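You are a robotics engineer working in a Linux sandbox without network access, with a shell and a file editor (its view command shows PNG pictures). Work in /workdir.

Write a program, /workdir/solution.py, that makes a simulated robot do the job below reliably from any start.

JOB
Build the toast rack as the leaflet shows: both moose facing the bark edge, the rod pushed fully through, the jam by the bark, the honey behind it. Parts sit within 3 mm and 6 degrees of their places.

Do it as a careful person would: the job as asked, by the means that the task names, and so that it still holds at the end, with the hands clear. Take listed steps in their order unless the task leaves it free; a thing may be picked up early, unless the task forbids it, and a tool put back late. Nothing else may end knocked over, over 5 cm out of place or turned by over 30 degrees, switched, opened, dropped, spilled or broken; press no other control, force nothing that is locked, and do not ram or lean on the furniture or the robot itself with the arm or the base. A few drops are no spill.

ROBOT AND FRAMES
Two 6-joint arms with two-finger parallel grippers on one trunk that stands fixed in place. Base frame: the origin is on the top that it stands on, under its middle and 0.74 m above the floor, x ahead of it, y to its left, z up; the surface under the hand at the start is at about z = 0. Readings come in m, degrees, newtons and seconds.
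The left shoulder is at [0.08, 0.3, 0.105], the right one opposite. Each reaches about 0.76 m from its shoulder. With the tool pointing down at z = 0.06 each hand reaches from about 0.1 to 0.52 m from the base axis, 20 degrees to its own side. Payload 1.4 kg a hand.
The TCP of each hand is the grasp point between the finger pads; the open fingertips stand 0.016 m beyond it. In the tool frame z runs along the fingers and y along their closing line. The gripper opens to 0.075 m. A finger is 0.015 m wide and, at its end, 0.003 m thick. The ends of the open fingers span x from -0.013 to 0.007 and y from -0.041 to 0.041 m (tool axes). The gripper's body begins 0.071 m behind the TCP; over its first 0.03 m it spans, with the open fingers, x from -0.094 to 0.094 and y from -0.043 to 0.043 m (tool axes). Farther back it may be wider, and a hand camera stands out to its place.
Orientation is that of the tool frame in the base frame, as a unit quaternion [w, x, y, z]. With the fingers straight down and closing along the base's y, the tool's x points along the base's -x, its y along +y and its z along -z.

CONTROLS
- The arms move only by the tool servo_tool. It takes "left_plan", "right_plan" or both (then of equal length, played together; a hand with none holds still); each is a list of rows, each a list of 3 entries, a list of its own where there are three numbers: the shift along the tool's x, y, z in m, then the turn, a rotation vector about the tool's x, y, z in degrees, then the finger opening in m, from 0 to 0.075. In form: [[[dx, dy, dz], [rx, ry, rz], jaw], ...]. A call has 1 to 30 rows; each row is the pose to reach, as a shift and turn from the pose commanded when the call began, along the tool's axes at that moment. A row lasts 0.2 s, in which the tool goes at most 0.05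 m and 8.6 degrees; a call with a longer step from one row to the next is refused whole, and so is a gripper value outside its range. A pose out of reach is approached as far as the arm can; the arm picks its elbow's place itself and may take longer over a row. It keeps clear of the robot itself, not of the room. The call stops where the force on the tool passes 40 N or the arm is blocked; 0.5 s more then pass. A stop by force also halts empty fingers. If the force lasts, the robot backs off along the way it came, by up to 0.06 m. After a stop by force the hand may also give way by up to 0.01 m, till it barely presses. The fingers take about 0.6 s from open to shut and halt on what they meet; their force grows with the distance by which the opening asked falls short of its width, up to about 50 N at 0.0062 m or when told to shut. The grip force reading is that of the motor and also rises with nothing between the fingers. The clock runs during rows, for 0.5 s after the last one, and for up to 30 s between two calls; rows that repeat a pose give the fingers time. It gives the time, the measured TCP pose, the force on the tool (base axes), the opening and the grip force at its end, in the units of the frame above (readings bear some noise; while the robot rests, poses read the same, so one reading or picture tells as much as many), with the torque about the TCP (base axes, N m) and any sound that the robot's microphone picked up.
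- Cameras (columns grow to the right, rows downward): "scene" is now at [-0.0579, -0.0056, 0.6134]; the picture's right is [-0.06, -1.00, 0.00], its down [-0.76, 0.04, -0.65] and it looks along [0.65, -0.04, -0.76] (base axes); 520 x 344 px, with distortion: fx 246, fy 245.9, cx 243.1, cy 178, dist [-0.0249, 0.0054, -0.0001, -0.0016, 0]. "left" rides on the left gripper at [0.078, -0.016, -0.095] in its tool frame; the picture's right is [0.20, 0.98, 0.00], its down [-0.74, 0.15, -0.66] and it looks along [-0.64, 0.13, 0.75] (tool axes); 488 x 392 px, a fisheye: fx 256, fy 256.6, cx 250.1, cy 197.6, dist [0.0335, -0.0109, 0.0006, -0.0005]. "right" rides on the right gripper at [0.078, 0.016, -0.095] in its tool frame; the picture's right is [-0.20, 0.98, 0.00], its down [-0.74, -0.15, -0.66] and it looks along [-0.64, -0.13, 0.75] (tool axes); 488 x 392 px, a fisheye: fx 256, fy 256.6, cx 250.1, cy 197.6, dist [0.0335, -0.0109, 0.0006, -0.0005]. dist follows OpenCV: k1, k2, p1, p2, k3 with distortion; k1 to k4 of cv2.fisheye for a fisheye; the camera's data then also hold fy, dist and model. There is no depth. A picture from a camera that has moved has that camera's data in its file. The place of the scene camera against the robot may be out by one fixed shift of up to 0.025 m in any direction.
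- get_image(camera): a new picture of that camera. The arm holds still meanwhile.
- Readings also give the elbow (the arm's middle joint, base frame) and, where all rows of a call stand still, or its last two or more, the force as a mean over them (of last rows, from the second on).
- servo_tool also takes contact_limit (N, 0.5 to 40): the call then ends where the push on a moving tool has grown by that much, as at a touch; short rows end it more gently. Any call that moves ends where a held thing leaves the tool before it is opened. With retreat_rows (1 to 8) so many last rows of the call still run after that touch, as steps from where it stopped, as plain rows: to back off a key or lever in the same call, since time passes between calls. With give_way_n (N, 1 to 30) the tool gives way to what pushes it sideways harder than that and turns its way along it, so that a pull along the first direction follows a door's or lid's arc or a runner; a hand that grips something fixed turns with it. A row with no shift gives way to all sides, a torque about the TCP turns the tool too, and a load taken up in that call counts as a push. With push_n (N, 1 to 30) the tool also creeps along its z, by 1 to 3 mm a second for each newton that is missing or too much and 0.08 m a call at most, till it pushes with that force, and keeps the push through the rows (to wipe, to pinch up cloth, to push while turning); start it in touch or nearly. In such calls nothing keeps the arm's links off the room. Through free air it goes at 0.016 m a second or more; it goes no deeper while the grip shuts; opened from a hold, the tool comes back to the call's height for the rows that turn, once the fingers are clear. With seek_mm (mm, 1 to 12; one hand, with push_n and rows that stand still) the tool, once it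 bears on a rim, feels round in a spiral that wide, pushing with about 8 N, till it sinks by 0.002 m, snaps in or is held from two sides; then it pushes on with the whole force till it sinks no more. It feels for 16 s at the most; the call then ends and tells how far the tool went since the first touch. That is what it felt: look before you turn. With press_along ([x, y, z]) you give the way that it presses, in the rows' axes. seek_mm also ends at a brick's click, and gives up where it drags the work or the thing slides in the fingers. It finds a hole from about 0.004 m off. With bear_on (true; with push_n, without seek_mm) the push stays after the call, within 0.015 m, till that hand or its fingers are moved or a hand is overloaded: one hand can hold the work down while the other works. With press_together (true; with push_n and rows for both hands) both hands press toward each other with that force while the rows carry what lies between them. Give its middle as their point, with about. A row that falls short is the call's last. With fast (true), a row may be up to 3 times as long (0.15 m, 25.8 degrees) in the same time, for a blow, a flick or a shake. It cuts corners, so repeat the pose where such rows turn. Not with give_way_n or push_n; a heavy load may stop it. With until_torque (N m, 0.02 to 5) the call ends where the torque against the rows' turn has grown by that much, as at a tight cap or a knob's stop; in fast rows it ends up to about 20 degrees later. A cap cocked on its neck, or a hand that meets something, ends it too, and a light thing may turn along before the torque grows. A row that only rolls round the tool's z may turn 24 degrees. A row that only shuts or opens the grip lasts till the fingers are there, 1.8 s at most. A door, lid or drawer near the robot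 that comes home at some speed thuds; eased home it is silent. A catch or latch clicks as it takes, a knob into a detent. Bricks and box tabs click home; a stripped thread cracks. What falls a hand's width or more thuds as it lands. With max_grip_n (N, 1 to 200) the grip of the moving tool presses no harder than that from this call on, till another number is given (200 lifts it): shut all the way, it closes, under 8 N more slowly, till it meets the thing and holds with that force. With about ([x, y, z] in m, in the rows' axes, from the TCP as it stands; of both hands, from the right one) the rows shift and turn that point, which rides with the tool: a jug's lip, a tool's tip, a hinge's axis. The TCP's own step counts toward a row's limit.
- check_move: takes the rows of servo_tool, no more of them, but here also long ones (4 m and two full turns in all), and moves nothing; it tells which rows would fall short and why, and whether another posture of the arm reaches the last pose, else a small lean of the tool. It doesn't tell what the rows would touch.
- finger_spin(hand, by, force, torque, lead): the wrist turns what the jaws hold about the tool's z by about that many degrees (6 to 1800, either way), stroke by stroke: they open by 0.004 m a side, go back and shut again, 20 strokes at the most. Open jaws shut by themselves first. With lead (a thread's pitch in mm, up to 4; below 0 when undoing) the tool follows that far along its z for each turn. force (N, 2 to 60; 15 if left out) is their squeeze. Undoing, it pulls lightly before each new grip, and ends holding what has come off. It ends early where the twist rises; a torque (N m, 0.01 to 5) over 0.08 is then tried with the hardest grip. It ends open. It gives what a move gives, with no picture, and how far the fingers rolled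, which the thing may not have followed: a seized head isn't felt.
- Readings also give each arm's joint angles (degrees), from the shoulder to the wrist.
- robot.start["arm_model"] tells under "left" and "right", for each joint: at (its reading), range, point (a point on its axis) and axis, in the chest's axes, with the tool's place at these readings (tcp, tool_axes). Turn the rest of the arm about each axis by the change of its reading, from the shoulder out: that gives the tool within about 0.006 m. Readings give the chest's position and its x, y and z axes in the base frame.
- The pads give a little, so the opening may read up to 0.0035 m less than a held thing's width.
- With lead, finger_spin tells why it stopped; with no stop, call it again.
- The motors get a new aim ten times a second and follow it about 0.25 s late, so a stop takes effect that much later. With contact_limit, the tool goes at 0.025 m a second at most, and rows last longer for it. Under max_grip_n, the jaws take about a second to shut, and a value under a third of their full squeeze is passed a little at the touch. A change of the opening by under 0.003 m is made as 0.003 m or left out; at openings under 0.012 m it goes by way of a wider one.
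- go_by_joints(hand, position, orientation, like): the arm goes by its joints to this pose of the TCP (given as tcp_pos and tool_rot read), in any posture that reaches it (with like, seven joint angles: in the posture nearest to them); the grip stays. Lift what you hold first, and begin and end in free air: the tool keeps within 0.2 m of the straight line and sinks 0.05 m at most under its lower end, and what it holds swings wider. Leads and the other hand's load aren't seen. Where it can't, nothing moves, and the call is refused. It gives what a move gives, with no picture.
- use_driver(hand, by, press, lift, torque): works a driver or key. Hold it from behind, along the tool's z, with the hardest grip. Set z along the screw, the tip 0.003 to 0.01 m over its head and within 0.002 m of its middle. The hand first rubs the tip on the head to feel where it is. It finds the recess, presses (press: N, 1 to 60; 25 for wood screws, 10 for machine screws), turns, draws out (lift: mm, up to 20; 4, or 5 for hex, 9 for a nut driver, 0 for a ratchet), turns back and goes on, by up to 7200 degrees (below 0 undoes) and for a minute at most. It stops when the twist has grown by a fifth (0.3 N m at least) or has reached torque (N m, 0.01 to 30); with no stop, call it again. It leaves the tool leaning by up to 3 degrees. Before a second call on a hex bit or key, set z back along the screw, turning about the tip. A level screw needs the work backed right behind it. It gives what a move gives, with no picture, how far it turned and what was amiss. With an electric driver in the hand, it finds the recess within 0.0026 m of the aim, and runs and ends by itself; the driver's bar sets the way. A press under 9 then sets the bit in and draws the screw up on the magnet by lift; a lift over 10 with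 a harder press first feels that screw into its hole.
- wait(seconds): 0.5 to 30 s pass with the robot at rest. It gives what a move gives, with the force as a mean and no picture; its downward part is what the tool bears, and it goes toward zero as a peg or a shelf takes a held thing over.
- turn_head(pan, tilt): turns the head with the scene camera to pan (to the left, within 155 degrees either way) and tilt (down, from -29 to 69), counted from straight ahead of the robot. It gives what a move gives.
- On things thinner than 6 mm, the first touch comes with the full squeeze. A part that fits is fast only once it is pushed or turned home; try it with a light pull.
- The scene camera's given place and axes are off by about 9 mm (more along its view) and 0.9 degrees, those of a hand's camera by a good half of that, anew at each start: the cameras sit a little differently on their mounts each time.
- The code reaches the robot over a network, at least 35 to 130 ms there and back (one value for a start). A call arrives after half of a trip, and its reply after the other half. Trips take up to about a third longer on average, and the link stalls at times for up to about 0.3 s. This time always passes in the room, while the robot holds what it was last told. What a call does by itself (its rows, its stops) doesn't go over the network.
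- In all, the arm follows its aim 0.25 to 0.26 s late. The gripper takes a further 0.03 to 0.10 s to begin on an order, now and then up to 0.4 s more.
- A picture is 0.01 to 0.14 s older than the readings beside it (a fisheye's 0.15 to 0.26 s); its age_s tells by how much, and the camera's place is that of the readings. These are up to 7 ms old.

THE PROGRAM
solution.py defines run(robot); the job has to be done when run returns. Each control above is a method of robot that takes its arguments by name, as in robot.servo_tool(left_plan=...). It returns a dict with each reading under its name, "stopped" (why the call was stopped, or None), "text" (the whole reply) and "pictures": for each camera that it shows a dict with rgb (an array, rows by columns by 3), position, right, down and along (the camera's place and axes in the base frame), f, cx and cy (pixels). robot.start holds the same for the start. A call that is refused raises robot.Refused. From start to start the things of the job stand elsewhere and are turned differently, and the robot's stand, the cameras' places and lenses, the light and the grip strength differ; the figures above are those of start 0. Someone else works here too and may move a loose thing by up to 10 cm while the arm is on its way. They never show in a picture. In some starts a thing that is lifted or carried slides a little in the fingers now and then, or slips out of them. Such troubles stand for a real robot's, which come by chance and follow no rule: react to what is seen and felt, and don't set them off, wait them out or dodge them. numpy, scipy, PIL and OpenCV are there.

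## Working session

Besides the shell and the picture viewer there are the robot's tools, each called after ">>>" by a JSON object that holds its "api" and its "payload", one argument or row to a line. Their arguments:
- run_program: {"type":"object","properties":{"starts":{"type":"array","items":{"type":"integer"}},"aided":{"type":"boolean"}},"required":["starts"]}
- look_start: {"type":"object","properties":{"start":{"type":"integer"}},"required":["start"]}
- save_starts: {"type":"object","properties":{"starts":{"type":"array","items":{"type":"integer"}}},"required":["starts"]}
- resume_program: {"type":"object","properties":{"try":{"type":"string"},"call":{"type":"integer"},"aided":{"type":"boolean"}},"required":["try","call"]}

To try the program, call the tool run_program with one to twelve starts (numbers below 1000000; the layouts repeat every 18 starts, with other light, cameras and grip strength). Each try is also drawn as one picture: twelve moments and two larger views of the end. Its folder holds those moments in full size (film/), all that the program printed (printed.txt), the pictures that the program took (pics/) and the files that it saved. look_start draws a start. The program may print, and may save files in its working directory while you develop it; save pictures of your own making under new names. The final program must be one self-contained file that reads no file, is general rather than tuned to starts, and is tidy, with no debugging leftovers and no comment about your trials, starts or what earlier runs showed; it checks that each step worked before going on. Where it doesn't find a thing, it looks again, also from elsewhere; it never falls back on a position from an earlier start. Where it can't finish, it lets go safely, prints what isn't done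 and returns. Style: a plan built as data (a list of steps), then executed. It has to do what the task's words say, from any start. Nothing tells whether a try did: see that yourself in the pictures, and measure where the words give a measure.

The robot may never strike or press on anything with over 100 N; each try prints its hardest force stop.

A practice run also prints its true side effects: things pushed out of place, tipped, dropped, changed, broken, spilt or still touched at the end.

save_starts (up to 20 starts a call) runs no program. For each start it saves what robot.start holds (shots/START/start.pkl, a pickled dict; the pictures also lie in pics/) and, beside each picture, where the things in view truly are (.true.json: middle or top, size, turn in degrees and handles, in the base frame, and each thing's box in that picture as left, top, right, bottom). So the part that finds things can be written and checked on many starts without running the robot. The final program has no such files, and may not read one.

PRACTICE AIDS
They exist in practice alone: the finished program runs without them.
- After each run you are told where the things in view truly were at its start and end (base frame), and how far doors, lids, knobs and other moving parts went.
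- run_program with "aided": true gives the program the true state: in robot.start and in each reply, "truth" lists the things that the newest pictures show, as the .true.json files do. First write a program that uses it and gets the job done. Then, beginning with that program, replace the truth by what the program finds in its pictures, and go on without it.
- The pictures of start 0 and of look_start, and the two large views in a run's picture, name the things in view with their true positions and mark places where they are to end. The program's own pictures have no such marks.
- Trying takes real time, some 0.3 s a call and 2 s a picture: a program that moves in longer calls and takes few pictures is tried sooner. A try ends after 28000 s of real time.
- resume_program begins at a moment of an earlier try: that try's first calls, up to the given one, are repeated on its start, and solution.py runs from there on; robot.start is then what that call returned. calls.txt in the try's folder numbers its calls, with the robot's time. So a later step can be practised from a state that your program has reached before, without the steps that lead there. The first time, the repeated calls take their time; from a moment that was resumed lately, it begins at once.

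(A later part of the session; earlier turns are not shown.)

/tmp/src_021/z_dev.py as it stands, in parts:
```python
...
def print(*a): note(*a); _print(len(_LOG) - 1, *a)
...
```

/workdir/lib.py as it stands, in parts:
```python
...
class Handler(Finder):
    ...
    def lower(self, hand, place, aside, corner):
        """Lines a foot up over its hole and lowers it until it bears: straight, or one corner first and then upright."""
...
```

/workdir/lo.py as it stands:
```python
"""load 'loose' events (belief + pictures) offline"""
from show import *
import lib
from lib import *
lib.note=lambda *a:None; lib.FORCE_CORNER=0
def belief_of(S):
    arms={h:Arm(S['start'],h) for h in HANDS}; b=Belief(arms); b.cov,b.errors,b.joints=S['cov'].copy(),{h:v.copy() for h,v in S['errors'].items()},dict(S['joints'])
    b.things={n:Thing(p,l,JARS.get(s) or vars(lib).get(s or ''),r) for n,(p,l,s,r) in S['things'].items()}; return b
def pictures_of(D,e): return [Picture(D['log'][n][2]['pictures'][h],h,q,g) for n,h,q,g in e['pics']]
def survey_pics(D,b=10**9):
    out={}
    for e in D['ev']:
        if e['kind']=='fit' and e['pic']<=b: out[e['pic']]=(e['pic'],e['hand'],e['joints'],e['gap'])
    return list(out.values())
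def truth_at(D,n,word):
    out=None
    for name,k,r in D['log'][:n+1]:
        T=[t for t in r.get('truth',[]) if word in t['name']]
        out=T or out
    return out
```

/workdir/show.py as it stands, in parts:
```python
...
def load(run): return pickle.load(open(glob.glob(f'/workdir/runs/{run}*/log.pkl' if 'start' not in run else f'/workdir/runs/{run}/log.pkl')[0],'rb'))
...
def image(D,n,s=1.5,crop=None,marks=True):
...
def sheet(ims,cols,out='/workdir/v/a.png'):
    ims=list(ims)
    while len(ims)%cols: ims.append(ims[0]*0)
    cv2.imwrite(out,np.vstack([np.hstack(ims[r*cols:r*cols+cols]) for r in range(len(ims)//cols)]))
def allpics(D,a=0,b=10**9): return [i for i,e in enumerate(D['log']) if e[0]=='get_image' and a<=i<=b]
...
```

```bash
cd /workdir; python show.py 023_start47 notes | cut -c1-170 | sed -n '/take.*moose/,$p' | tail -42; python show.py 023_start55 list 0 100 | cut -c1-130 | grep -v ' block ' | head -60
```

```text
220 # way in ['block', 'tall fir']
220 # JIGGLE -3
223 # hover 1 0 [ 1.5 -2.   0.2 -0.6 -0.2 -0.2]
226 # hover 1 0 [-0.2  0.9  0.4  0.2  0.3 -0.1]
229 # hover 1 0 [-0.1  1.9  0.5  0.2 -0.1 -0.1]
232 # hover 1 0 [ 0.4 -1.  -0.9 -0.   0.1 -0. ]
233 # down 3.92 [0.3, -0.2, 0.2]
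234 # upright [-2.5  0.2 -0.1 -0.3  0.5  0.3] [-0.9, 1.5, 0.7]
234 # height -0.1
238 # placed tall fir ['tall fir'] [-0.1  0.4  0.1  0.2 -0.4  0.7]
238 # take first moose 1 left [ 0.  0. 49.] [-0.4  0.  -0.9] 6.0 fir board
242 # before ['first moose']
245 # at ['first moose'] [ 0.3  1.5 -1.2  0.1  0.   0.1]
248 # at ['first moose'] [ 0.5  0.4  0.3 -0.2  0.2 -0.2]
249 # shut 5.2
254 # way in ['fir board', 'first moose']
254 # JIGGLE 3
254 # Setback at 'set a moose into slot 7, facing the bark': the left arm cannot reach that far
260 # way in ['fir board', 'first moose']
260 # Setback at 'set a moose into slot 7, facing the bark': the left arm cannot reach that far
266 # way in ['fir board', 'first moose']
266 # Setback at 'set a moose into slot 7, facing the bark': the left arm cannot reach that far
272 # way in ['fir board', 'first moose']
272 # Setback at 'set a moose into slot 7, facing the bark': the left arm cannot reach that far
278 # way in ['fir board', 'first moose']
278 # Setback at 'set a moose into slot 7, facing the bark': the left arm cannot reach that far
284 # way in ['fir board', 'first moose']
284 # Setback at 'set a moose into slot 7, facing the bark': the left arm cannot reach that far
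290 # way in ['fir board', 'first moose']
290 # Setback at 'set a moose into slot 7, facing the bark': the left arm cannot reach that far
296 # way in ['fir board', 'first moose']
296 # Setback at 'set a moose into slot 7, facing the bark': the left arm cannot reach that far
302 # way in ['fir board', 'first moose']
302 # Setback at 'set a moose into slot 7, facing the bark': the left arm cannot reach that far
308 # way in ['fir board', 'first moose']
308 # Setback at 'set a moose into slot 7, facing the bark': the left arm cannot reach that far
314 # way in ['fir board', 'first moose']
314 # Setback at 'set a moose into slot 7, facing the bark': the left arm cannot reach that far
320 # way in ['fir board', 'first moose']
320 # Setback at 'set a moose into slot 7, facing the bark': the left arm cannot reach that far
322 # STOP 8 (left hand): the force on the tool changed by as much as w []
326 # Not done: set a moose into slot 7, facing the bark; thread the rod through the panels; push the rod home; set the jam into the well by the bark; set the honey into 
5 p5 l left ok 88 0.98 m7 [-9.2  5.4  4.6  0.1  0.1 -0.4]
8 p8 l left ok 65 0.98 m3 [-0.1 -0.2 -0.1  0.1  0.   0.1]
11 p11 r right ok 90 1.00 m9 [ 3.9 -3.6  7.  -0.1  0.8  0.4]
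14 p14 r right ok 65 0.98 m1 [ 0.1  0.1 -0.1 -0.1  0.2 -0.1]
56 p50 l first moose NO 53 0.42 m4 [ -0.6 -11.2   0.8   0.5   0.1   2.7]
56 p50 l second moose ok 118 0.98 m3 [-0.6 -1.8 -0.5 -0.4  0.6 -0.8]
56 p50 l tall fir ok 92 0.88 m2 [ 0.1 -0.2 -0.6 -0.3  0.2  0. ]
56 p53 l first moose NO 47 0.37 m5 [-1.7 -0.7  0.7 -1.5  0.2 -0. ]
56 p53 l second moose ok 77 0.80 m1 [-1.2 -0.  -0.  -0.1  0.1 -0.3]
56 p53 l tall fir ok 61 0.94 m1 [-0.2 -0.1 -0.2 -0.3 -0.1 -0. ]
56 p56 l first moose NO 46 0.49 m24 [-2.3 -7.1 -3.   1.7 -0.5  1.4]
56 p56 l second moose ok 133 0.99 m2 [-1.  -1.4 -1.8 -0.3  0.1  0. ]
56 p56 l tall fir ok 65 0.83 m2 [-0.2  0.2 -0.4  0.  -0.2  0.1]
66 p60 r first small fir ok 46 0.94 m1 [ 0.1 -4.1 -0.7 -0.2 -0.2  1. ]
66 p60 r second small fir ok 63 0.97 m1 [ 0.4 -0.5  0.7 -0.3 -0.2 -0.1]
66 p60 r first medium fir ok 76 0.93 m1 [-0.2 -0.3  0.  -0.3 -0.1  0.1]
66 p60 r second medium fir ok 72 0.94 m0 [ 0.1 -0.2 -0.1 -0.1  0.  -0.1]
66 p60 r rod NO 10 0.67 m0 [ 1.1 -0.5  0.1  0.2  0.1  0. ]
66 p63 r first small fir ok 66 0.94 m2 [ 0.9  1.3  1.2  0.1 -0.1 -0.2]
66 p63 r second small fir ok 61 0.91 m0 [ 0.2 -0.3 -0.  -0.1 -0.  -0.1]
66 p63 r first medium fir ok 61 0.77 m1 [-0.  -0.1 -0.5 -0.1 -0.1 -0.1]
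66 p63 r second medium fir ok 32 0.86 m0 [ 0.1 -0.1  0.2  0.  -0.  -0.1]
66 p63 r rod ok 100 0.83 m2 [ 0.7 -2.8 -0.1  0.4  0.   0.1]
66 p66 r first small fir ok 48 0.87 m0 [-0.1 -0.6  0.2 -0.  -0.1  0. ]
66 p66 r second small fir ok 48 0.84 m1 [ 0.2 -0.8  0.  -0.1  0.1 -0.2]
66 p66 r first medium fir ok 50 0.88 m1 [ 0.1 -0.  -0.3 -0.  -0.1 -0.1]
66 p66 r second medium fir ok 70 0.91 m2 [ 0.1  0.  -0.5 -0.1  0.1 -0. ]
66 p66 r rod ok 90 0.75 m1 [-0.2  0.7  0.1  0.2  0.1 -0. ]
66 p30 l leaflet ok 112 0.85 m7 [-5.1  3.1  4.  -0.2 -0.7 -2.6]
66 p37 r leaflet ok 52 1.00 m1 [ 2.6  1.2  2.   0.1 -0.3 -0.1]
66 p43 r leaflet ok 47 1.00 m1 [ 1.7  0.1  1.4  0.1 -0.2 -0.1]
66 p50 l leaflet ok 78 1.00 m24 [ 3.5  0.6 -2.8 -0.1  0.6 -0.7]
66 p56 l leaflet ok 70 0.82 m15 [ 2.7  1.  -0.6 -0.2  0.4  0.3]
66 p63 r leaflet ok 97 1.00 m25 [ 8.6 -2.  -1.8 -0.5 -0.4  0.4]
70 p70 l first moose NO 47 0.44 m39 [-0.3 -6.5 -0.9  3.4 -0.1  0.9]
73 p73 l first moose NO 69 0.53 m15 [ 0.2 -6.7 -1.9  0.7 -0.1  0.9]
77 p77 l first moose NO 70 0.60 m34 [-0.6 -5.8  2.4  3.   0.5  0.4]
80 p80 l moose board ok 24 1.00 m1 [ 0.2  0.2  0.3  0.1 -0.  -0.4]
80 p80 l first moose NO 33 0.40 m15 [ 0.  -1.7  0.6  2.2  0.   0.2]
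80 p80 l second moose ok 115 0.97 m2 [ 1.  -0.1  0.1 -0.1 -0.   0. ]
80 p80 l tall fir ok 83 0.94 m2 [-0.1 -0.  -0.5 -0.1  0.1 -0. ]
83 p83 l second moose ok 51 0.89 m1 [ 0.  -0.8 -0.2 -0.1  0.2 -0.1]
83 p83 l tall fir ok 73 0.88 m2 [-0.5  0.1 -0.7 -0.   0.2  0.1]
83 p83 l first small fir NO 0 0.00 m0 [0. 0. 0. 0. 0. 0.]
83 p83 l second small fir NO 0 0.00 m0 [0. 0. 0. 0. 0. 0.]
83 p83 l first medium fir NO 0 0.00 m0 [0. 0. 0. 0. 0. 0.]
83 p83 l second medium fir NO 0 0.00 m0 [0. 0. 0. 0. 0. 0.]
86 p86 l second moose ok 104 0.89 m1 [-0.3  0.2  0.3  0.   0.2 -0. ]
86 p86 l tall fir ok 83 0.87 m3 [-0.3  0.4 -0.1 -0.3  0.1  0.2]
86 p86 l first small fir NO 0 0.00 m0 [0. 0. 0. 0. 0. 0.]
86 p86 l second small fir NO 0 0.00 m0 [0. 0. 0. 0. 0. 0.]
86 p86 l first medium fir NO 0 0.00 m0 [0. 0. 0. 0. 0. 0.]
86 p86 l second medium fir NO 0 0.00 m0 [0. 0. 0. 0. 0. 0.]
89 p89 l second moose ok 82 0.95 m1 [-0.9 -0.8 -0.  -0.1  0.3 -0.1]
89 p89 l tall fir NO 0 0.00 m0 [0. 0. 0. 0. 0. 0.]
89 p89 l first small fir NO 0 0.00 m0 [0. 0. 0. 0. 0. 0.]
89 p89 l second small fir NO 0 0.00 m0 [0. 0. 0. 0. 0. 0.]
89 p89 l first medium fir NO 0 0.00 m0 [0. 0. 0. 0. 0. 0.]
89 p89 l second medium fir NO 0 0.00 m0 [0. 0. 0. 0. 0. 0.]
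92 p92 l second moose ok 140 0.97 m0 [-0.2 -0.2 -0.1  0.   0.   0.1]
```

```bash
cd /workdir; python show.py 023_start55 pics 50 56 73 77; python show.py 023_start55 notes | cut -c1-150 | head -40; cat runs/023_start55/printed.txt | cut -c1-200 | head; ls runs/023_start55
```

```text
95 # loose first moose [246.4 504.4  25. ] False
101 # loose first moose [187.8 420.2  25. ] False
110 # loose first moose [278.5 559.6  25. ] False
125 # loose first moose [293.1 518.7  25. ] False
134 # loose first moose [385.8 448.6  25. ] False
143 # loose first moose [157.1 557.7  25. ] False
158 # loose first moose [227.2 410.   25. ] False
167 # loose first moose [354.7 511.6  25. ] False
176 # loose first moose [195.8 557.9  25. ] False
191 # loose first moose [270.7 312.   25. ] False
200 # loose first moose [133.2 518.5  25. ] False
200 # loose first moose [135.9 434.2  25. ] False
216 # loose first moose [396.2 401.4  25. ] False
225 # loose first moose [413.  563.3  25. ] False
234 # loose first moose [437.9 384.3  25. ] False
237 # loose first moose [212.1 264.5  25. ] False
246 # loose first moose [322.3 268.4  25. ] False
255 # loose first moose [261.4 279.1  25. ] False
270 # loose first moose [477.8 270.3  25. ] False
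279 # loose first moose [511.8 289.8  25. ] False
288 # loose first moose [548.  285.1  25. ] False
303 # loose first moose [199.9 713.9  25. ] False
312 # loose first moose [232.1 566.9  25. ] False
321 # loose first moose [269.1 691.7  25. ] False
336 # loose first moose [464.8 722.5  25. ] False
345 # loose first moose [409.8 715.8  25. ] False
354 # loose first moose [500.4 661.   25. ] False
369 # loose first moose [199.8 181.9  25. ] False
378 # loose first moose [249.3   5.5  25. ] False
387 # loose first moose [265.5 136.7  25. ] False
402 # loose first moose [409.7 194.8  25. ] False
411 # loose first moose [325.  125.5  25. ] False
420 # loose first moose [433.8 140.5  25. ] False
436 # loose first moose [ 323.4 -191.5   25. ] False
445 # loose first moose [333.7 -96.4  25. ] False
445 # loose first moose [ 208.2 -231.7   25. ] False
460 # loose first moose [478.3 -74.5  25. ] False
469 # loose first moose [ 380.9 -142.1   25. ] False
478 # loose first moose [438.3 -54.4  25. ] False
478 # Setback at 'find the parts': the first moose was not found
478 Setback at 'find the parts': the first moose was not found
cpu 444 calls 952 time 1828
calls.txt
cp_step0_46.pkl
cp_step1_742.pkl
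cp_step2_769.pkl
cp_step3_799.pkl
cp_step4_827.pkl
cp_step5_858.pkl
cp_step6_882.pkl
cp_step7_906.pkl
cp_step8_951.pkl
cp_trouble_478.pkl
film
film.png
log.pkl
pics
printed.txt
solution.py
```

View /workdir/v/a.png

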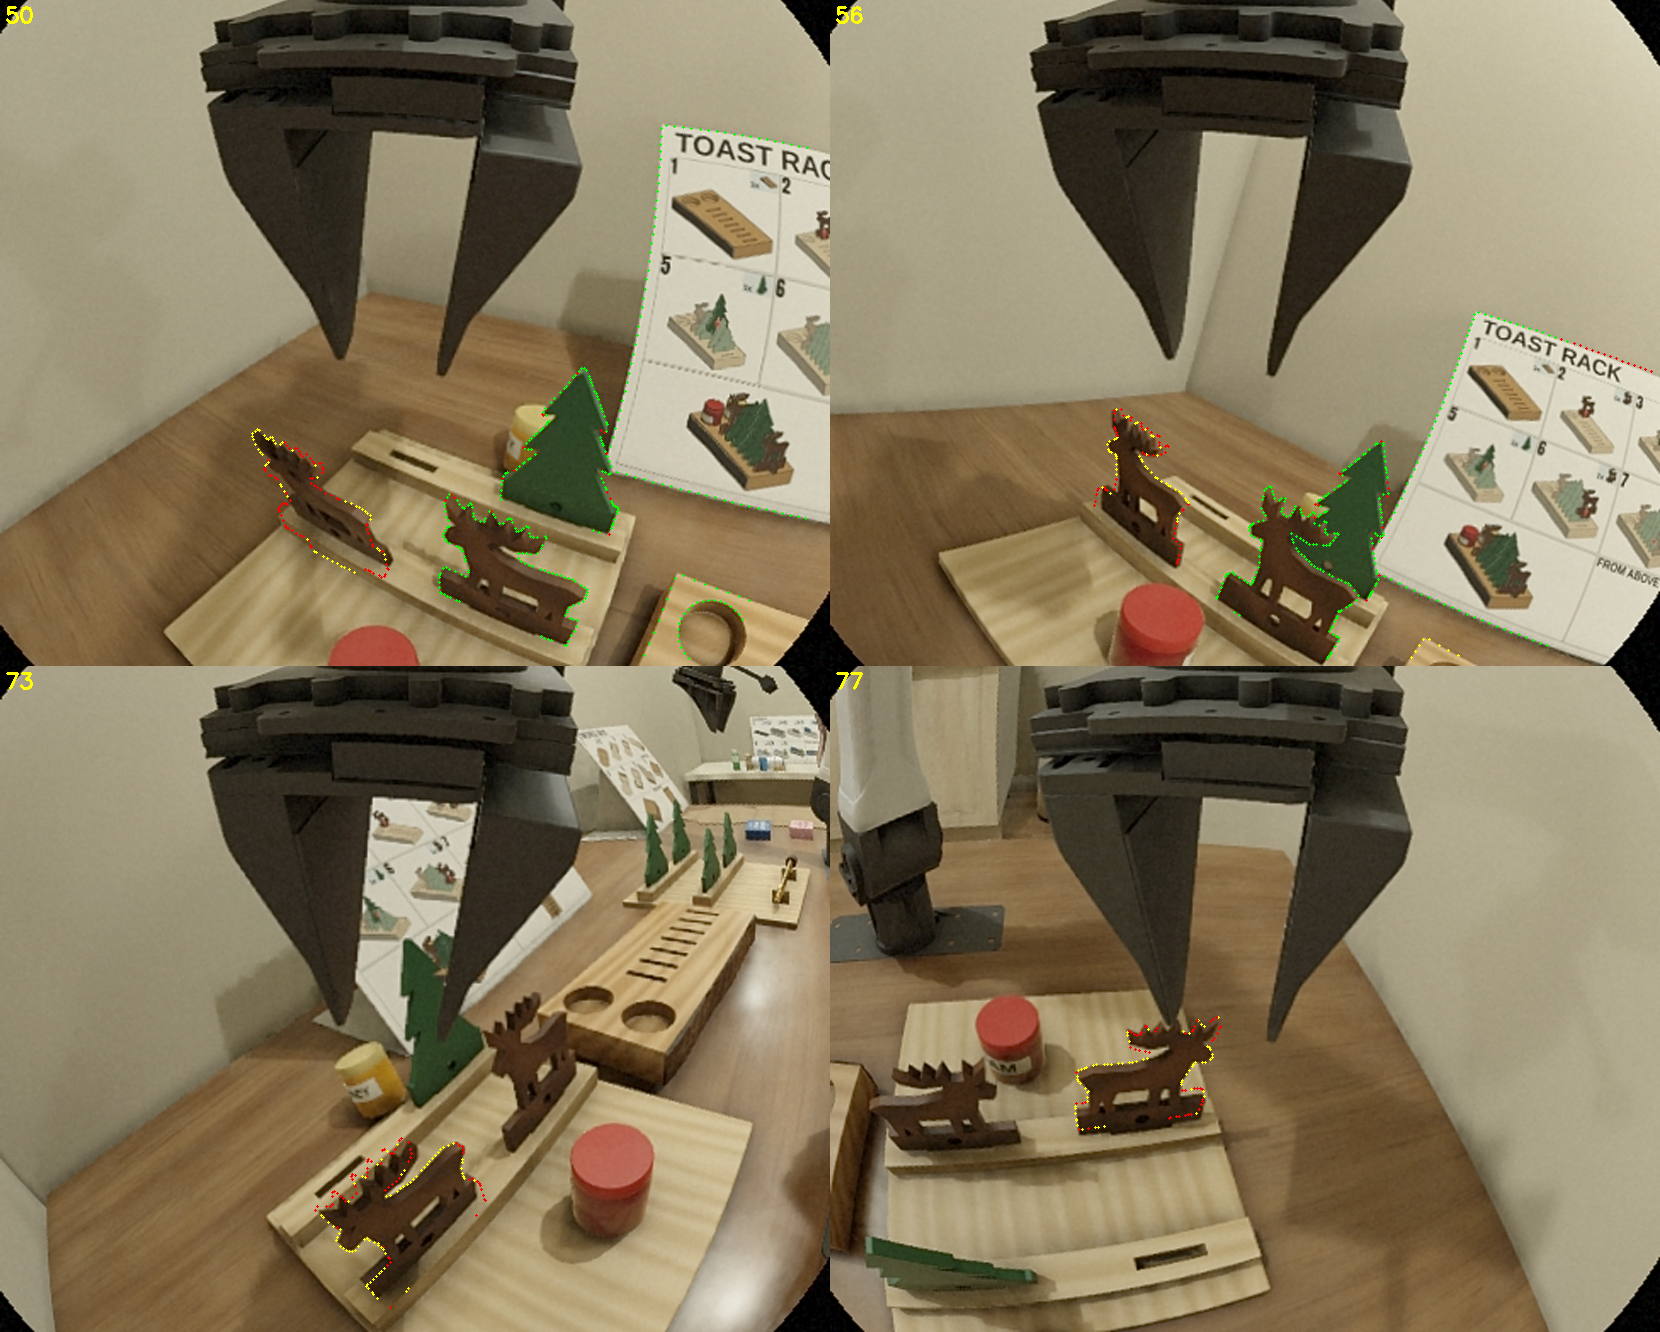

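```bash
cd /workdir; head -c 1500 runs/023_start55/calls.txt; echo; python - <<'E'
from show import *
D=load('023_start55')
ids=allpics(D,0,50); print(ids)
S=D['log'][0][2]['pictures']
ims=[cv2.resize(S['scene']['rgb'][:,:,::-1],(976,784)),cv2.resize(S['left']['rgb'][::-1,::-1,::-1],(976,784))]
ims+= [image(D,n,2) for n in (ids[4],ids[8])]
sheet(ims,2)
E
python show.py 023_start55 list 93 96 | cut -c1-120 | grep -v small | head -50; cat t17.py
```

```text
1 2.0 s servo_tool
2 3.7 s servo_tool
3 6.7 s servo_tool
4 7.8 s wait
5 7.8 s get_image
6 9.1 s servo_tool
7 10.1 s wait
8 10.2 s get_image
9 12.8 s servo_tool
10 13.8 s wait
11 13.9 s get_image
12 15.1 s servo_tool
13 16.2 s wait
14 16.3 s get_image
15 18.7 s servo_tool
16 21.7 s servo_tool
17 22.8 s wait
18 22.8 s get_image
19 27.5 s servo_tool
20 28.6 s wait
21 28.6 s get_image
22 31.4 s servo_tool
23 32.5 s wait
24 32.5 s get_image
25 38.9 s servo_tool
26 39.9 s wait
27 40.0 s get_image
28 44.0 s servo_tool
29 45.0 s wait
30 45.1 s get_image
31 47.6 s servo_tool
32 51.8 s servo_tool
33 52.9 s wait
34 52.9 s get_image
35 55.9 s servo_tool
36 56.9 s wait
37 56.9 s get_image
38 61.2 s servo_tool
39 62.2 s wait
40 62.2 s get_image
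41 66.3 s servo_tool
42 67.3 s wait
43 67.3 s get_image
44 71.8 s servo_tool
45 72.8 s wait
46 72.9 s get_image
47 76.6 s servo_tool
48 78.0 s servo_tool
49 79.0 s wait
50 79.1 s get_image
51 82.5 s servo_tool
52 83.5 s wait
53 83.6 s get_image
54 87.2 s servo_tool
55 88.3 s wait
56 88.3 s get_image
57 91.1 s servo_tool
58 94.0 s servo_tool
59 95.0 s wait
60 95.0 s get_image
61 98.3 s servo_tool
62 99.3 s wait
63 99.4 s get_image
64 103.8 s servo_tool
65 104.8 s wait
66 104.8 s get_image
67 109.4 s servo_tool
68 111.6 s servo_tool
69 112.7 s wait
70 112.7 s get_image
71 117.0 s servo_tool
72 118.0 s wait
73 118.1 s get_image
74 124.8 s servo_tool
75 125.8 s servo_tool
76 126.8 s wait
77 126.8 s get_image
78 130.7 s servo_tool
79 131.8 s wait
80 131.
[5, 8, 11, 14, 18, 21, 24, 27, 30, 34, 37, 40, 43, 46, 50]
95 p95 l block ok 238 0.94 m0 [ 0.1  0.4 -0.4  0.1  0.  -0. ]
95 p95 l second moose ok 58 0.84 m2 [-0.5  0.1 -0.2  0.   0.   0. ]
95 p95 l tall fir ok 44 0.88 m2 [-0.5 -0.   0.3 -0.   0.   0.1]
95 p95 l first medium fir NO 0 0.00 m0 [0. 0. 0. 0. 0. 0.]
95 p95 l second medium fir NO 13 0.87 m0 [ 0.  -0.1 -0.1 -0.1  0.  -0.1]
95 p89 l first moose NO 45 0.26 m6 [ 1.5  2.1  0.8  0.4 -4.5 -5.2]
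95 p92 l first moose NO 46 0.33 m4 [-3.  -1.6 -2.7 -0.9 -4.5  1.6]
95 p95 l first moose NO 49 0.37 m4 [-1.8 -1.3  3.6 -2.4 -2.6 -3. ]
95 p89 l first moose NO 38 0.25 m2 [ 1.  -2.4 -0.9 -2.   2.6 -0. ]
95 p92 l first moose ok 58 0.45 m8 [ 1.7 -0.2 -0.8  0.5 -5.1  6.5]
95 p95 l first moose NO 30 0.21 m1 [ 0.7  0.1  0.2 -0.3 -0.1 -0.4]
95 p89 l first moose NO 51 0.33 m2 [-1.5  1.3  2.2  2.9  0.9 -1. ]
95 p92 l first moose NO 27 0.14 m3 [ 2.6  2.   1.5 -0.4  0.  -3.2]
95 p95 l first moose NO 33 0.19 m4 [ 1.3  0.9 -5.7  1.5  2.1  0.3]
95 p89 l first moose NO 46 0.28 m8 [-3.4  2.1 -3.2  2.8  3.3 -4.5]
95 p92 l first moose NO 42 0.24 m3 [-1.7  2.5  3.8 -0.4 -0.1  1.2]
95 p95 l first moose NO 46 0.27 m5 [ 2.6  0.3 -2.3  3.5  0.2  4.2]
95 # loose first moose [246.4 504.4  25. ] False
from lo import *
D=load(sys.argv[1]); ids=[int(x) for x in sys.argv[2:]]; ims=[]
for e in D['ev']:
    if e['kind']=='loose' and e['n'] in ids:
        b=belief_of(e['state']); pics=pictures_of(D,e); name=e['name']; R=[]
        for place,sigma,bonus in flat_guesses(b,pics,PARTS[name],e['near']):
            t=b.copy(); t.put(name,*place,sigma,PARTS[name]); g=t.pose(name); sh=[round(float(t.observe(p,name,.3)),2) for p in pics]
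            print(e['n'],place.parent,round(bonus,2),sh,to_twist(inv(b.pose('block'))@g)*[1,1,1,57.3,57.3,57.3]); R.append((np.mean(sh)+bonus,t))
        t=max(R,key=lambda r:r[0])[1]
        for p,(n,*_) in zip(pics,e['pics']):
            cam=t.camera(p); pose=inv(cam)@t.pose(name); o=t.unhidden(name,cam[:3,3])(p.outline(PARTS[name],pose),np.zeros(6)); im=(255*(p.rgb[...,::-1]/255)**.7).astype(np.uint8); m=p.project(apply(pose,[PARTS[name].middle]))[0]
            im=cv2.warpAffine(im,np.array([[2,0,200-2*m[0]],[0,2,200-2*m[1]]]),(400,400))
            if len(o.points):
                for x in p.trace(o,pose)[0]: cv2.circle(im,tuple(np.round((x-m)*2+200).astype(int).tolist()),1,(0,255,255),-1)
            ims.append(np.ascontiguousarray(im[::-1,::-1]))
sheet(ims,3)
```

View /workdir/v/a.png

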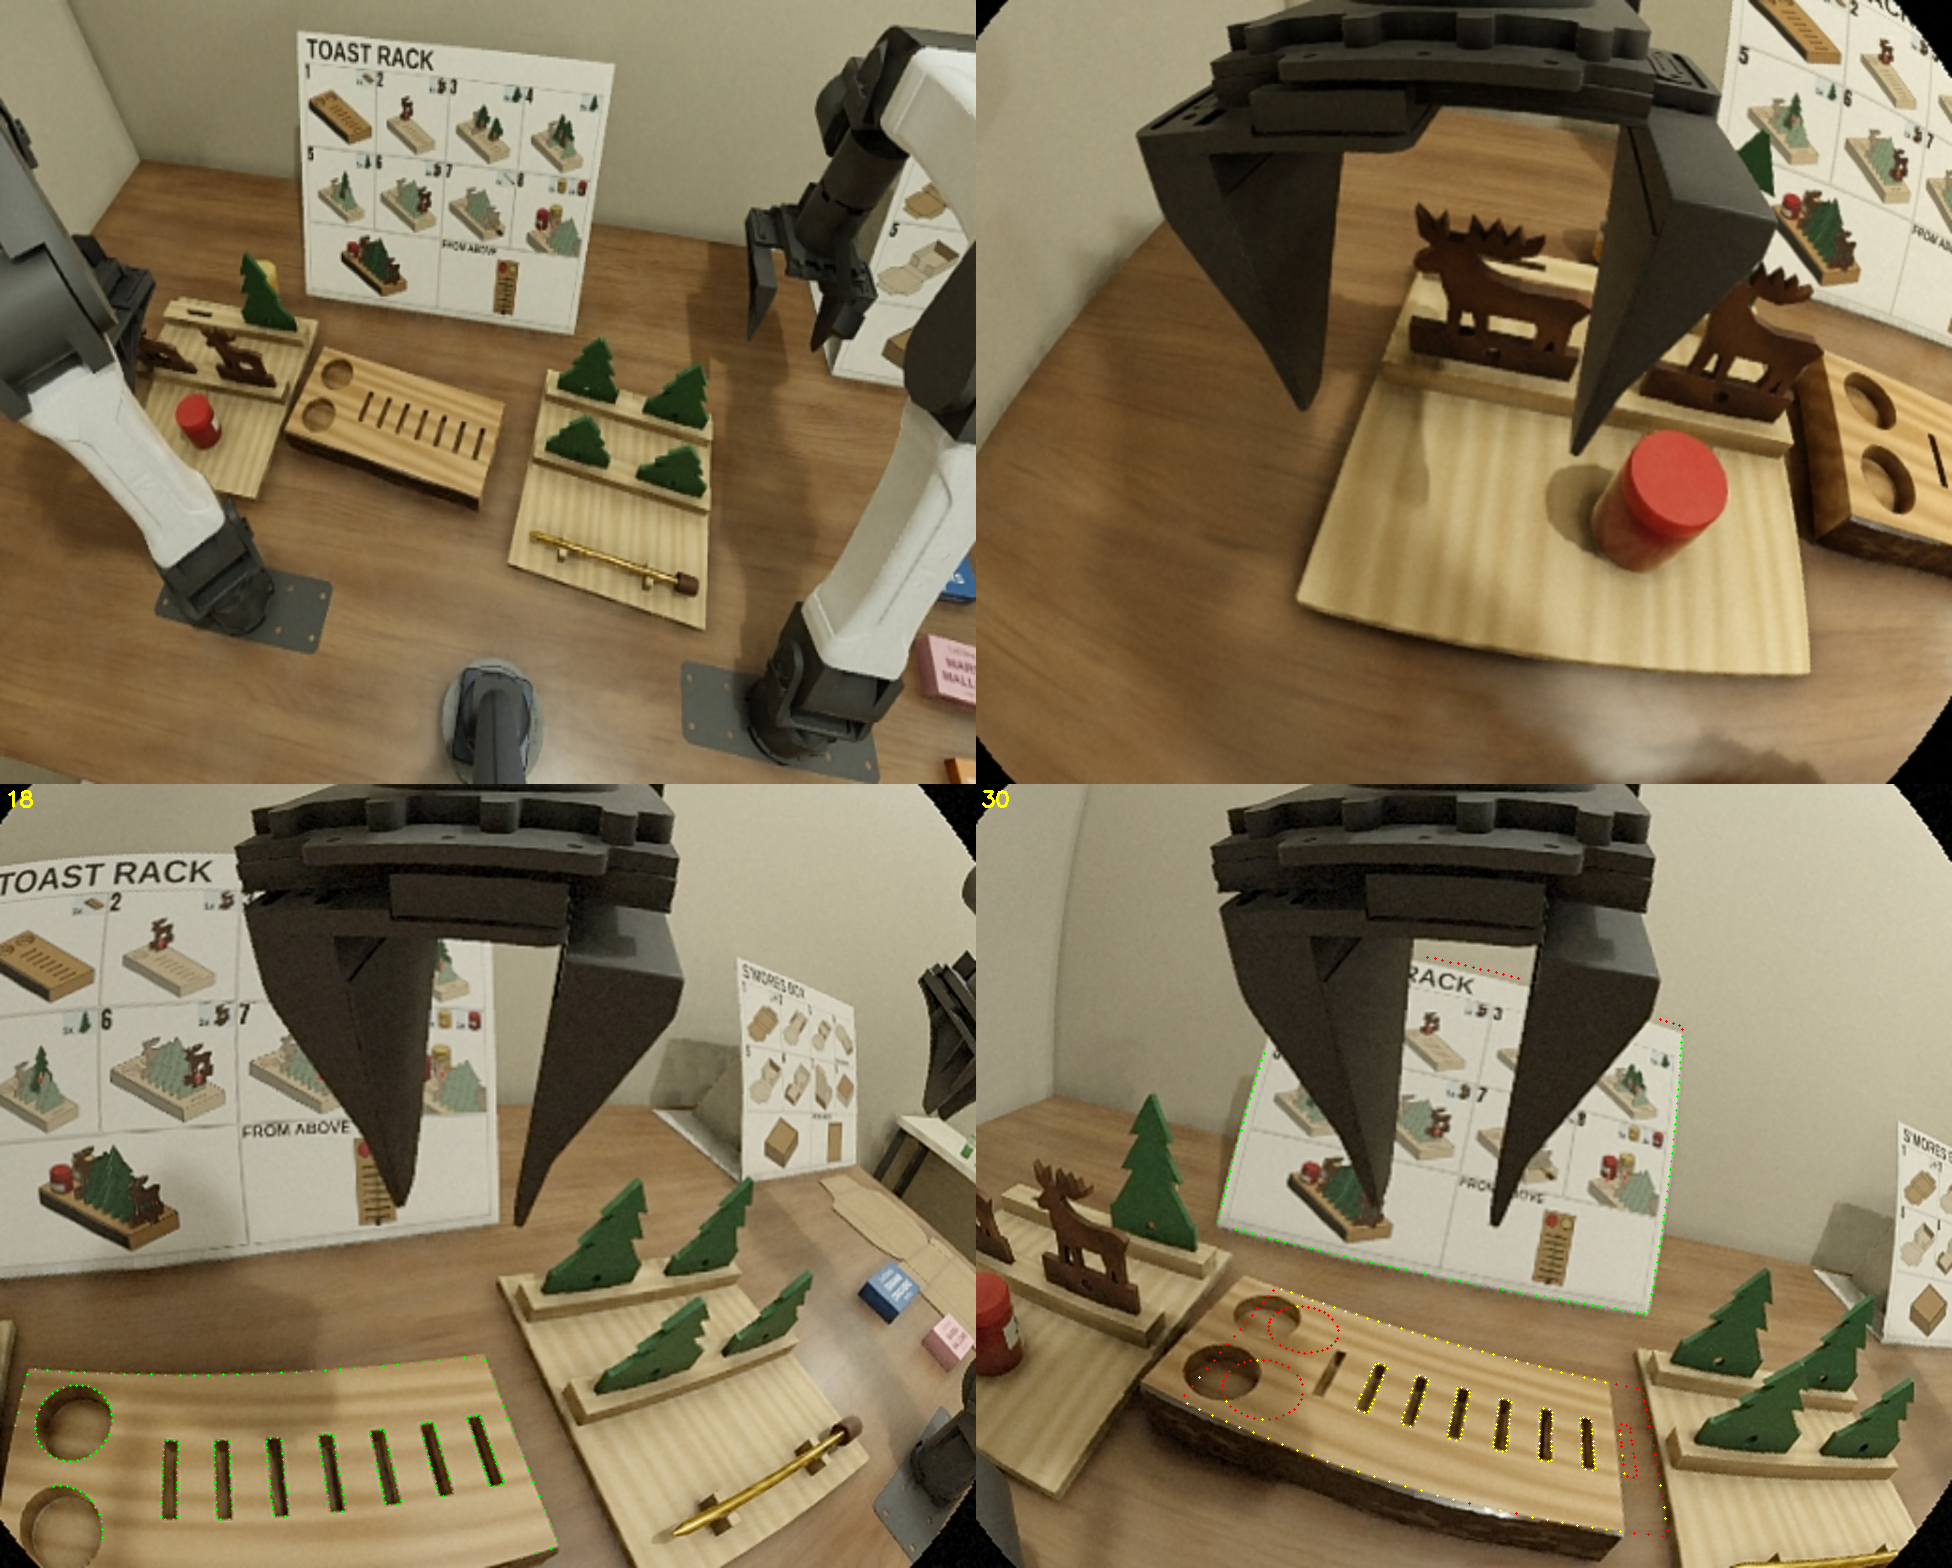

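```bash
cd /workdir; python show.py 021_start55 list 50 70 | grep -i 'first moose' | cut -c1-120; python - <<'E'
from show import *
for r in ('021_start55','023_start55'):
    D=load(r)
    for n in (0,1,2,3):
        e=D['log'][n]; R=e[2]; print(r,n,e[0],R['left_tcp_pos'],R['left_tool_rot'],R['left_ft_force'],R.get('stopped'))
    print(np.round(np.array([np.r_[np.array(a)*1000,b] for a,b,c in D['log'][1][1]['left_plan']]),1))
E
```

```text
56 p50 l first moose NO 36 0.37 m8 [-0.6 -7.3  0.8  1.6 -0.   4.8]
56 p53 l first moose ok 48 0.52 m25 [ 0.2 -7.1 -1.7  1.9 -0.4  2.5]
56 p56 l first moose ok 83 0.78 m5 [ 1.4  0.1 -2.4  0.6 -0.7 -0.1]
70 p70 l first moose ok 54 0.78 m12 [-0.7 -0.1  0.6  1.4  0.1  0.2]
021_start55 0 start [0.1944, 0.5234, 0.1134] [-0.002, 0.004, 1.0, 0.003] [-0.1, 0.3, -0.4] None
021_start55 1 servo_tool [0.195, 0.5232, 0.2142] [0.108, 0.005, 0.985, 0.135] [0.5, -0.5, -0.5] None
021_start55 2 servo_tool [0.195, 0.5232, 0.2142] [0.108, 0.005, 0.985, 0.135] [-0.9, -0.2, -0.5] None
021_start55 3 servo_tool [0.3608, 0.3005, 0.2882] [0.569, 0.0, 0.822, 0.005] [-0.7, 0.2, -0.9] None
[[   0.     0.1   -7.8   -1.2   -1.    -0. ]
 [   0.1    0.1  -19.7   -3.    -2.4   -0. ]
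 [   0.1    0.3  -39.6   -6.1   -4.8   -0.1]
 [   0.2    0.4  -59.9   -9.2   -7.3   -0.1]
 [   0.3    0.5  -80.6  -12.4   -9.9   -0.1]
 [   0.4    0.6  -95.2  -14.7  -11.7   -0.1]
 [   0.4    0.6 -101.6  -15.7  -12.4   -0.1]]
023_start55 0 start [0.1944, 0.5234, 0.1134] [-0.002, 0.004, 1.0, 0.003] [-0.1, 0.3, -0.4] None
023_start55 1 servo_tool [0.1948, 0.523, 0.2151] [0.108, 0.002, 0.985, 0.137] [1.4, 0.5, 1.8] None
023_start55 2 servo_tool [0.1947, 0.523, 0.2152] [0.108, 0.002, 0.985, 0.137] [-0.3, 0.5, 0.7] None
023_start55 3 servo_tool [0.3597, 0.2999, 0.2877] [0.571, 0.003, 0.821, 0.004] [-0.9, -0.6, 0.0] None
[[   0.     0.1   -7.8   -1.2   -1.    -0. ]
 [   0.1    0.1  -19.7   -3.    -2.4   -0. ]
 [   0.1    0.3  -39.6   -6.1   -4.8   -0.1]
 [   0.2    0.4  -59.9   -9.2   -7.3   -0.1]
 [   0.3    0.5  -80.6  -12.4   -9.9   -0.1]
 [   0.4    0.6  -95.2  -14.7  -11.7   -0.1]
 [   0.4    0.6 -101.6  -15.7  -12.4   -0.1]]
```

>>> {"api": "save_starts", "payload": {
  "starts": [55]
}}

```text
shots/55: start.pkl, pics/000_scene.true.json, pics/000_right.true.json, pics/000_left.true.json
```

```bash
cd /workdir; python - <<'E'
import json,pickle,numpy as np
for c in ('scene','left'):
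    d=json.load(open(f'shots/55/pics/000_{c}.true.json'))
    for t in (d if isinstance(d,list) else d.get('things',d)):
        s=str(t)
        if 'moose' in s.lower() : print(s[:330])
import glob
for f in sorted(glob.glob('shots/*/start.pkl'),key=lambda f:int(f.split('/')[1])):
    S=pickle.load(open(f,'rb')); print(f.split('/')[1],S['left_tcp_pos'],S['right_tcp_pos'],end=' | ')
E
```

```text
{'name': 'moose end panel', 'centre': [0.283, 0.498, 0.064], 'size': [0.08, 0.006, 0.104], 'yaw': -90.0, 'tilt': 9, 'foot_top_z': [0.013, 0.116], 'box': [73, 144, 105, 165]}
{'name': 'moose end panel', 'centre': [0.29, 0.382, 0.065], 'size': [0.08, 0.006, 0.104], 'yaw': -90.0, 'tilt': 0, 'foot_top_z': [0.013, 0.116], 'box': [105, 142, 147, 171]}
{'name': 'moose parts board', 'centre': [0.285, 0.44, 0.013], 'size': [0.23, 0.25, 0.026], 'yaw': -90.0, 'tilt': 0, 'foot_top_z': [0.0, 0.026], 'box': [71, 130, 170, 220]}
{'name': 'moose end panel', 'centre': [0.283, 0.498, 0.064], 'size': [0.08, 0.006, 0.104], 'yaw': -90.0, 'tilt': 9, 'foot_top_z': [0.013, 0.116], 'box': [179, 201, 272, 292]}
{'name': 'moose end panel', 'centre': [0.29, 0.382, 0.065], 'size': [0.08, 0.006, 0.104], 'yaw': -90.0, 'tilt': 0, 'foot_top_z': [0.013, 0.116], 'box': [64, 178, 158, 267]}
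{'name': 'moose parts board', 'centre': [0.285, 0.44, 0.013], 'size': [0.23, 0.25, 0.026], 'yaw': -90.0, 'tilt': 0, 'foot_top_z': [0.0, 0.026], 'box': [57, 34, 331, 263]}
0 [0.3988, 0.2981, 0.1261] [0.3975, -0.2982, 0.1311] | 1 [0.1945, 0.5231, 0.1126] [0.3985, -0.2979, 0.1308] | 2 [0.1597, 0.5374, 0.1318] [0.3992, -0.2983, 0.1309] | 3 [0.388, 0.2197, 0.1326] [0.3975, -0.2978, 0.1316] | 4 [0.2496, 0.4795, 0.1291] [0.3985, -0.2976, 0.131] | 5 [0.1697, 0.5353, 0.1312] [0.3991, -0.2979, 0.1306] | 6 [0.3888, 0.2199, 0.1314] [0.3985, -0.2979, 0.1306] | 7 [0.2229, 0.5, 0.132] [0.3985, -0.298, 0.131] | 8 [0.397, 0.2979, 0.1322] [0.3987, -0.2983, 0.1307] | 9 [0.1787, 0.5301, 0.1315] [0.3987, -0.2977, 0.1309] | 10 [0.398, 0.2976, 0.1338] [0.3979, -0.2982, 0.1307] | 11 [0.233, 0.495, 0.1317] [0.3978, -0.2979, 0.1307] | 12 [0.3984, 0.298, 0.1317] [0.3991, -0.2984, 0.1307] | 13 [0.3986, 0.298, 0.1299] [0.3998, -0.298, 0.1301] | 14 [0.3975, 0.298, 0.1295] [0.4001, -0.2979, 0.1301] | 15 [0.3971, 0.2976, 0.1408] [0.3975, -0.2983, 0.1316] | 16 [0.3997, 0.2977, 0.1183] [0.3981, -0.2978, 0.1306] | 17 [0.3966, 0.2976, 0.1306] [0.39, -0.2186, 0.1302] | 55 [0.1944, 0.5234, 0.1134] [0.3982, -0.2979, 0.131] | 
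```

```bash
cd /workdir; python - <<'E'
import json,pickle,numpy as np
for s in list(range(18))+[55]:
    seen={}
    for c in ('scene','left','right'):
        d=json.load(open(f'shots/{s}/pics/000_{c}.true.json'))
        for t in (d if isinstance(d,list) else d.get('things',d)):
            if t.get('tilt',0)>=2 and any(k in t['name'] for k in ('panel','rod','jar','fir','board')): seen[t['name'],tuple(t['centre'])]=t['tilt']
    print(s,seen)
E
for r in runs/0*_start1 runs/0*_start19 runs/0*_start37; do echo $r; done; cat lo.py; cat t19.py | head -40
```

```text
0 {('brass tie rod', (0.244, -0.284, 0.027)): 11}
1 {('brass tie rod', (0.166, -0.116, 0.027)): 11, ('mini honey jar', (0.434, 0.419, 0.029)): 16}
2 {('brass tie rod', (0.216, -0.067, 0.027)): 11}
3 {('brass tie rod', (0.255, -0.163, 0.027)): 11}
4 {('brass tie rod', (0.261, -0.182, 0.027)): 11}
5 {('brass tie rod', (0.211, -0.076, 0.027)): 11, ('mini honey jar', (0.203, 0.473, 0.029)): 17}
6 {('brass tie rod', (0.233, -0.182, 0.027)): 11}
7 {('brass tie rod', (0.25, -0.164, 0.027)): 11}
8 {('brass tie rod', (0.228, -0.265, 0.027)): 11}
9 {('brass tie rod', (0.254, -0.073, 0.027)): 11, ('mini jam jar', (0.195, 0.64, 0.029)): 19}
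10 {('brass tie rod', (0.256, -0.278, 0.027)): 11}
11 {('brass tie rod', (0.24, -0.179, 0.027)): 11, ('mini honey jar', (0.474, 0.379, 0.029)): 16}
12 {('brass tie rod', (0.241, -0.222, 0.027)): 11}
13 {('brass tie rod', (0.235, -0.28, 0.027)): 11}
14 {('brass tie rod', (0.243, -0.269, 0.027)): 11}
15 {('brass tie rod', (0.216, -0.151, 0.027)): 11}
16 {('brass tie rod', (0.233, -0.277, 0.027)): 11, ('mini honey jar', (0.172, 0.194, 0.022)): 90}
17 {('brass tie rod', (0.231, -0.256, 0.027)): 11}
55 {('moose end panel', (0.283, 0.498, 0.064)): 9, ('brass tie rod', (0.166, -0.116, 0.027)): 11, ('mini honey jar', (0.434, 0.419, 0.029)): 16}
runs/008_start1
runs/009_start1
runs/015_start19
runs/017_start37
"""load 'loose' events (belief + pictures) offline"""
from show import *
import lib
from lib import *
lib.note=lambda *a:None; lib.FORCE_CORNER=0
def belief_of(S):
    arms={h:Arm(S['start'],h) for h in HANDS}; b=Belief(arms); b.cov,b.errors,b.joints=S['cov'].copy(),{h:v.copy() for h,v in S['errors'].items()},dict(S['joints'])
    b.things={n:Thing(p,l,JARS.get(s) or vars(lib).get(s or ''),r) for n,(p,l,s,r) in S['things'].items()}; return b
def pictures_of(D,e): return [Picture(D['log'][n][2]['pictures'][h],h,q,g) for n,h,q,g in e['pics']]
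def survey_pics(D,b=10**9):
    out={}
    for e in D['ev']:
        if e['kind']=='fit' and e['pic']<=b: out[e['pic']]=(e['pic'],e['hand'],e['joints'],e['gap'])
    return list(out.values())
def truth_at(D,n,word):
    out=None
    for name,k,r in D['log'][:n+1]:
        T=[t for t in r.get('truth',[]) if word in t['name']]
        out=T or out
    return out
from lo import *
import time
C=pickle.load(open('flats.pkl','rb'))
if sys.argv[1]=='old':
    sys.path.insert(0,'/tmp'); import lib_old; G=lambda b,p,n,x:[(Place(*a),s,bo) for a,s,bo in lib_old.flat_guesses(b,p,lib_old.PARTS[n],x)]
else: lib.WC,lib.WE=map(float,sys.argv[1:3]); G=flat_guesses
R=[];t0=time.process_time()
for c in C:
    b=belief_of(c['state']); pics=[Picture(*a) for a in c['pics']]; name=c['name']; best=(0,None,[0,0]); core=core_of(PARTS[name])
    err=lambda p:norm(apply(p,core)[:,None]-apply(c['truth'],core),axis=-1).min(1).max()
    for place,sigma,bonus in G(b,pics,name,c['near']):
        t=b.copy(); t.put(name,*place,sigma,PARTS[name]); sh=sorted(t.observe(p,name,.4) for p in pics)
        best=max(best,(np.mean(sh)+bonus,t.pose(name),sh),key=lambda e:e[0])
    R.append('-' if best[1] is None else f"{'' if err(best[1])<8 else 'X'}{best[2][-1]*100:.0f}/{best[2][-2]*100:.0f}")
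print(sys.argv[1:],' '.join(R),round((time.process_time()-t0)/len(C),1))
```

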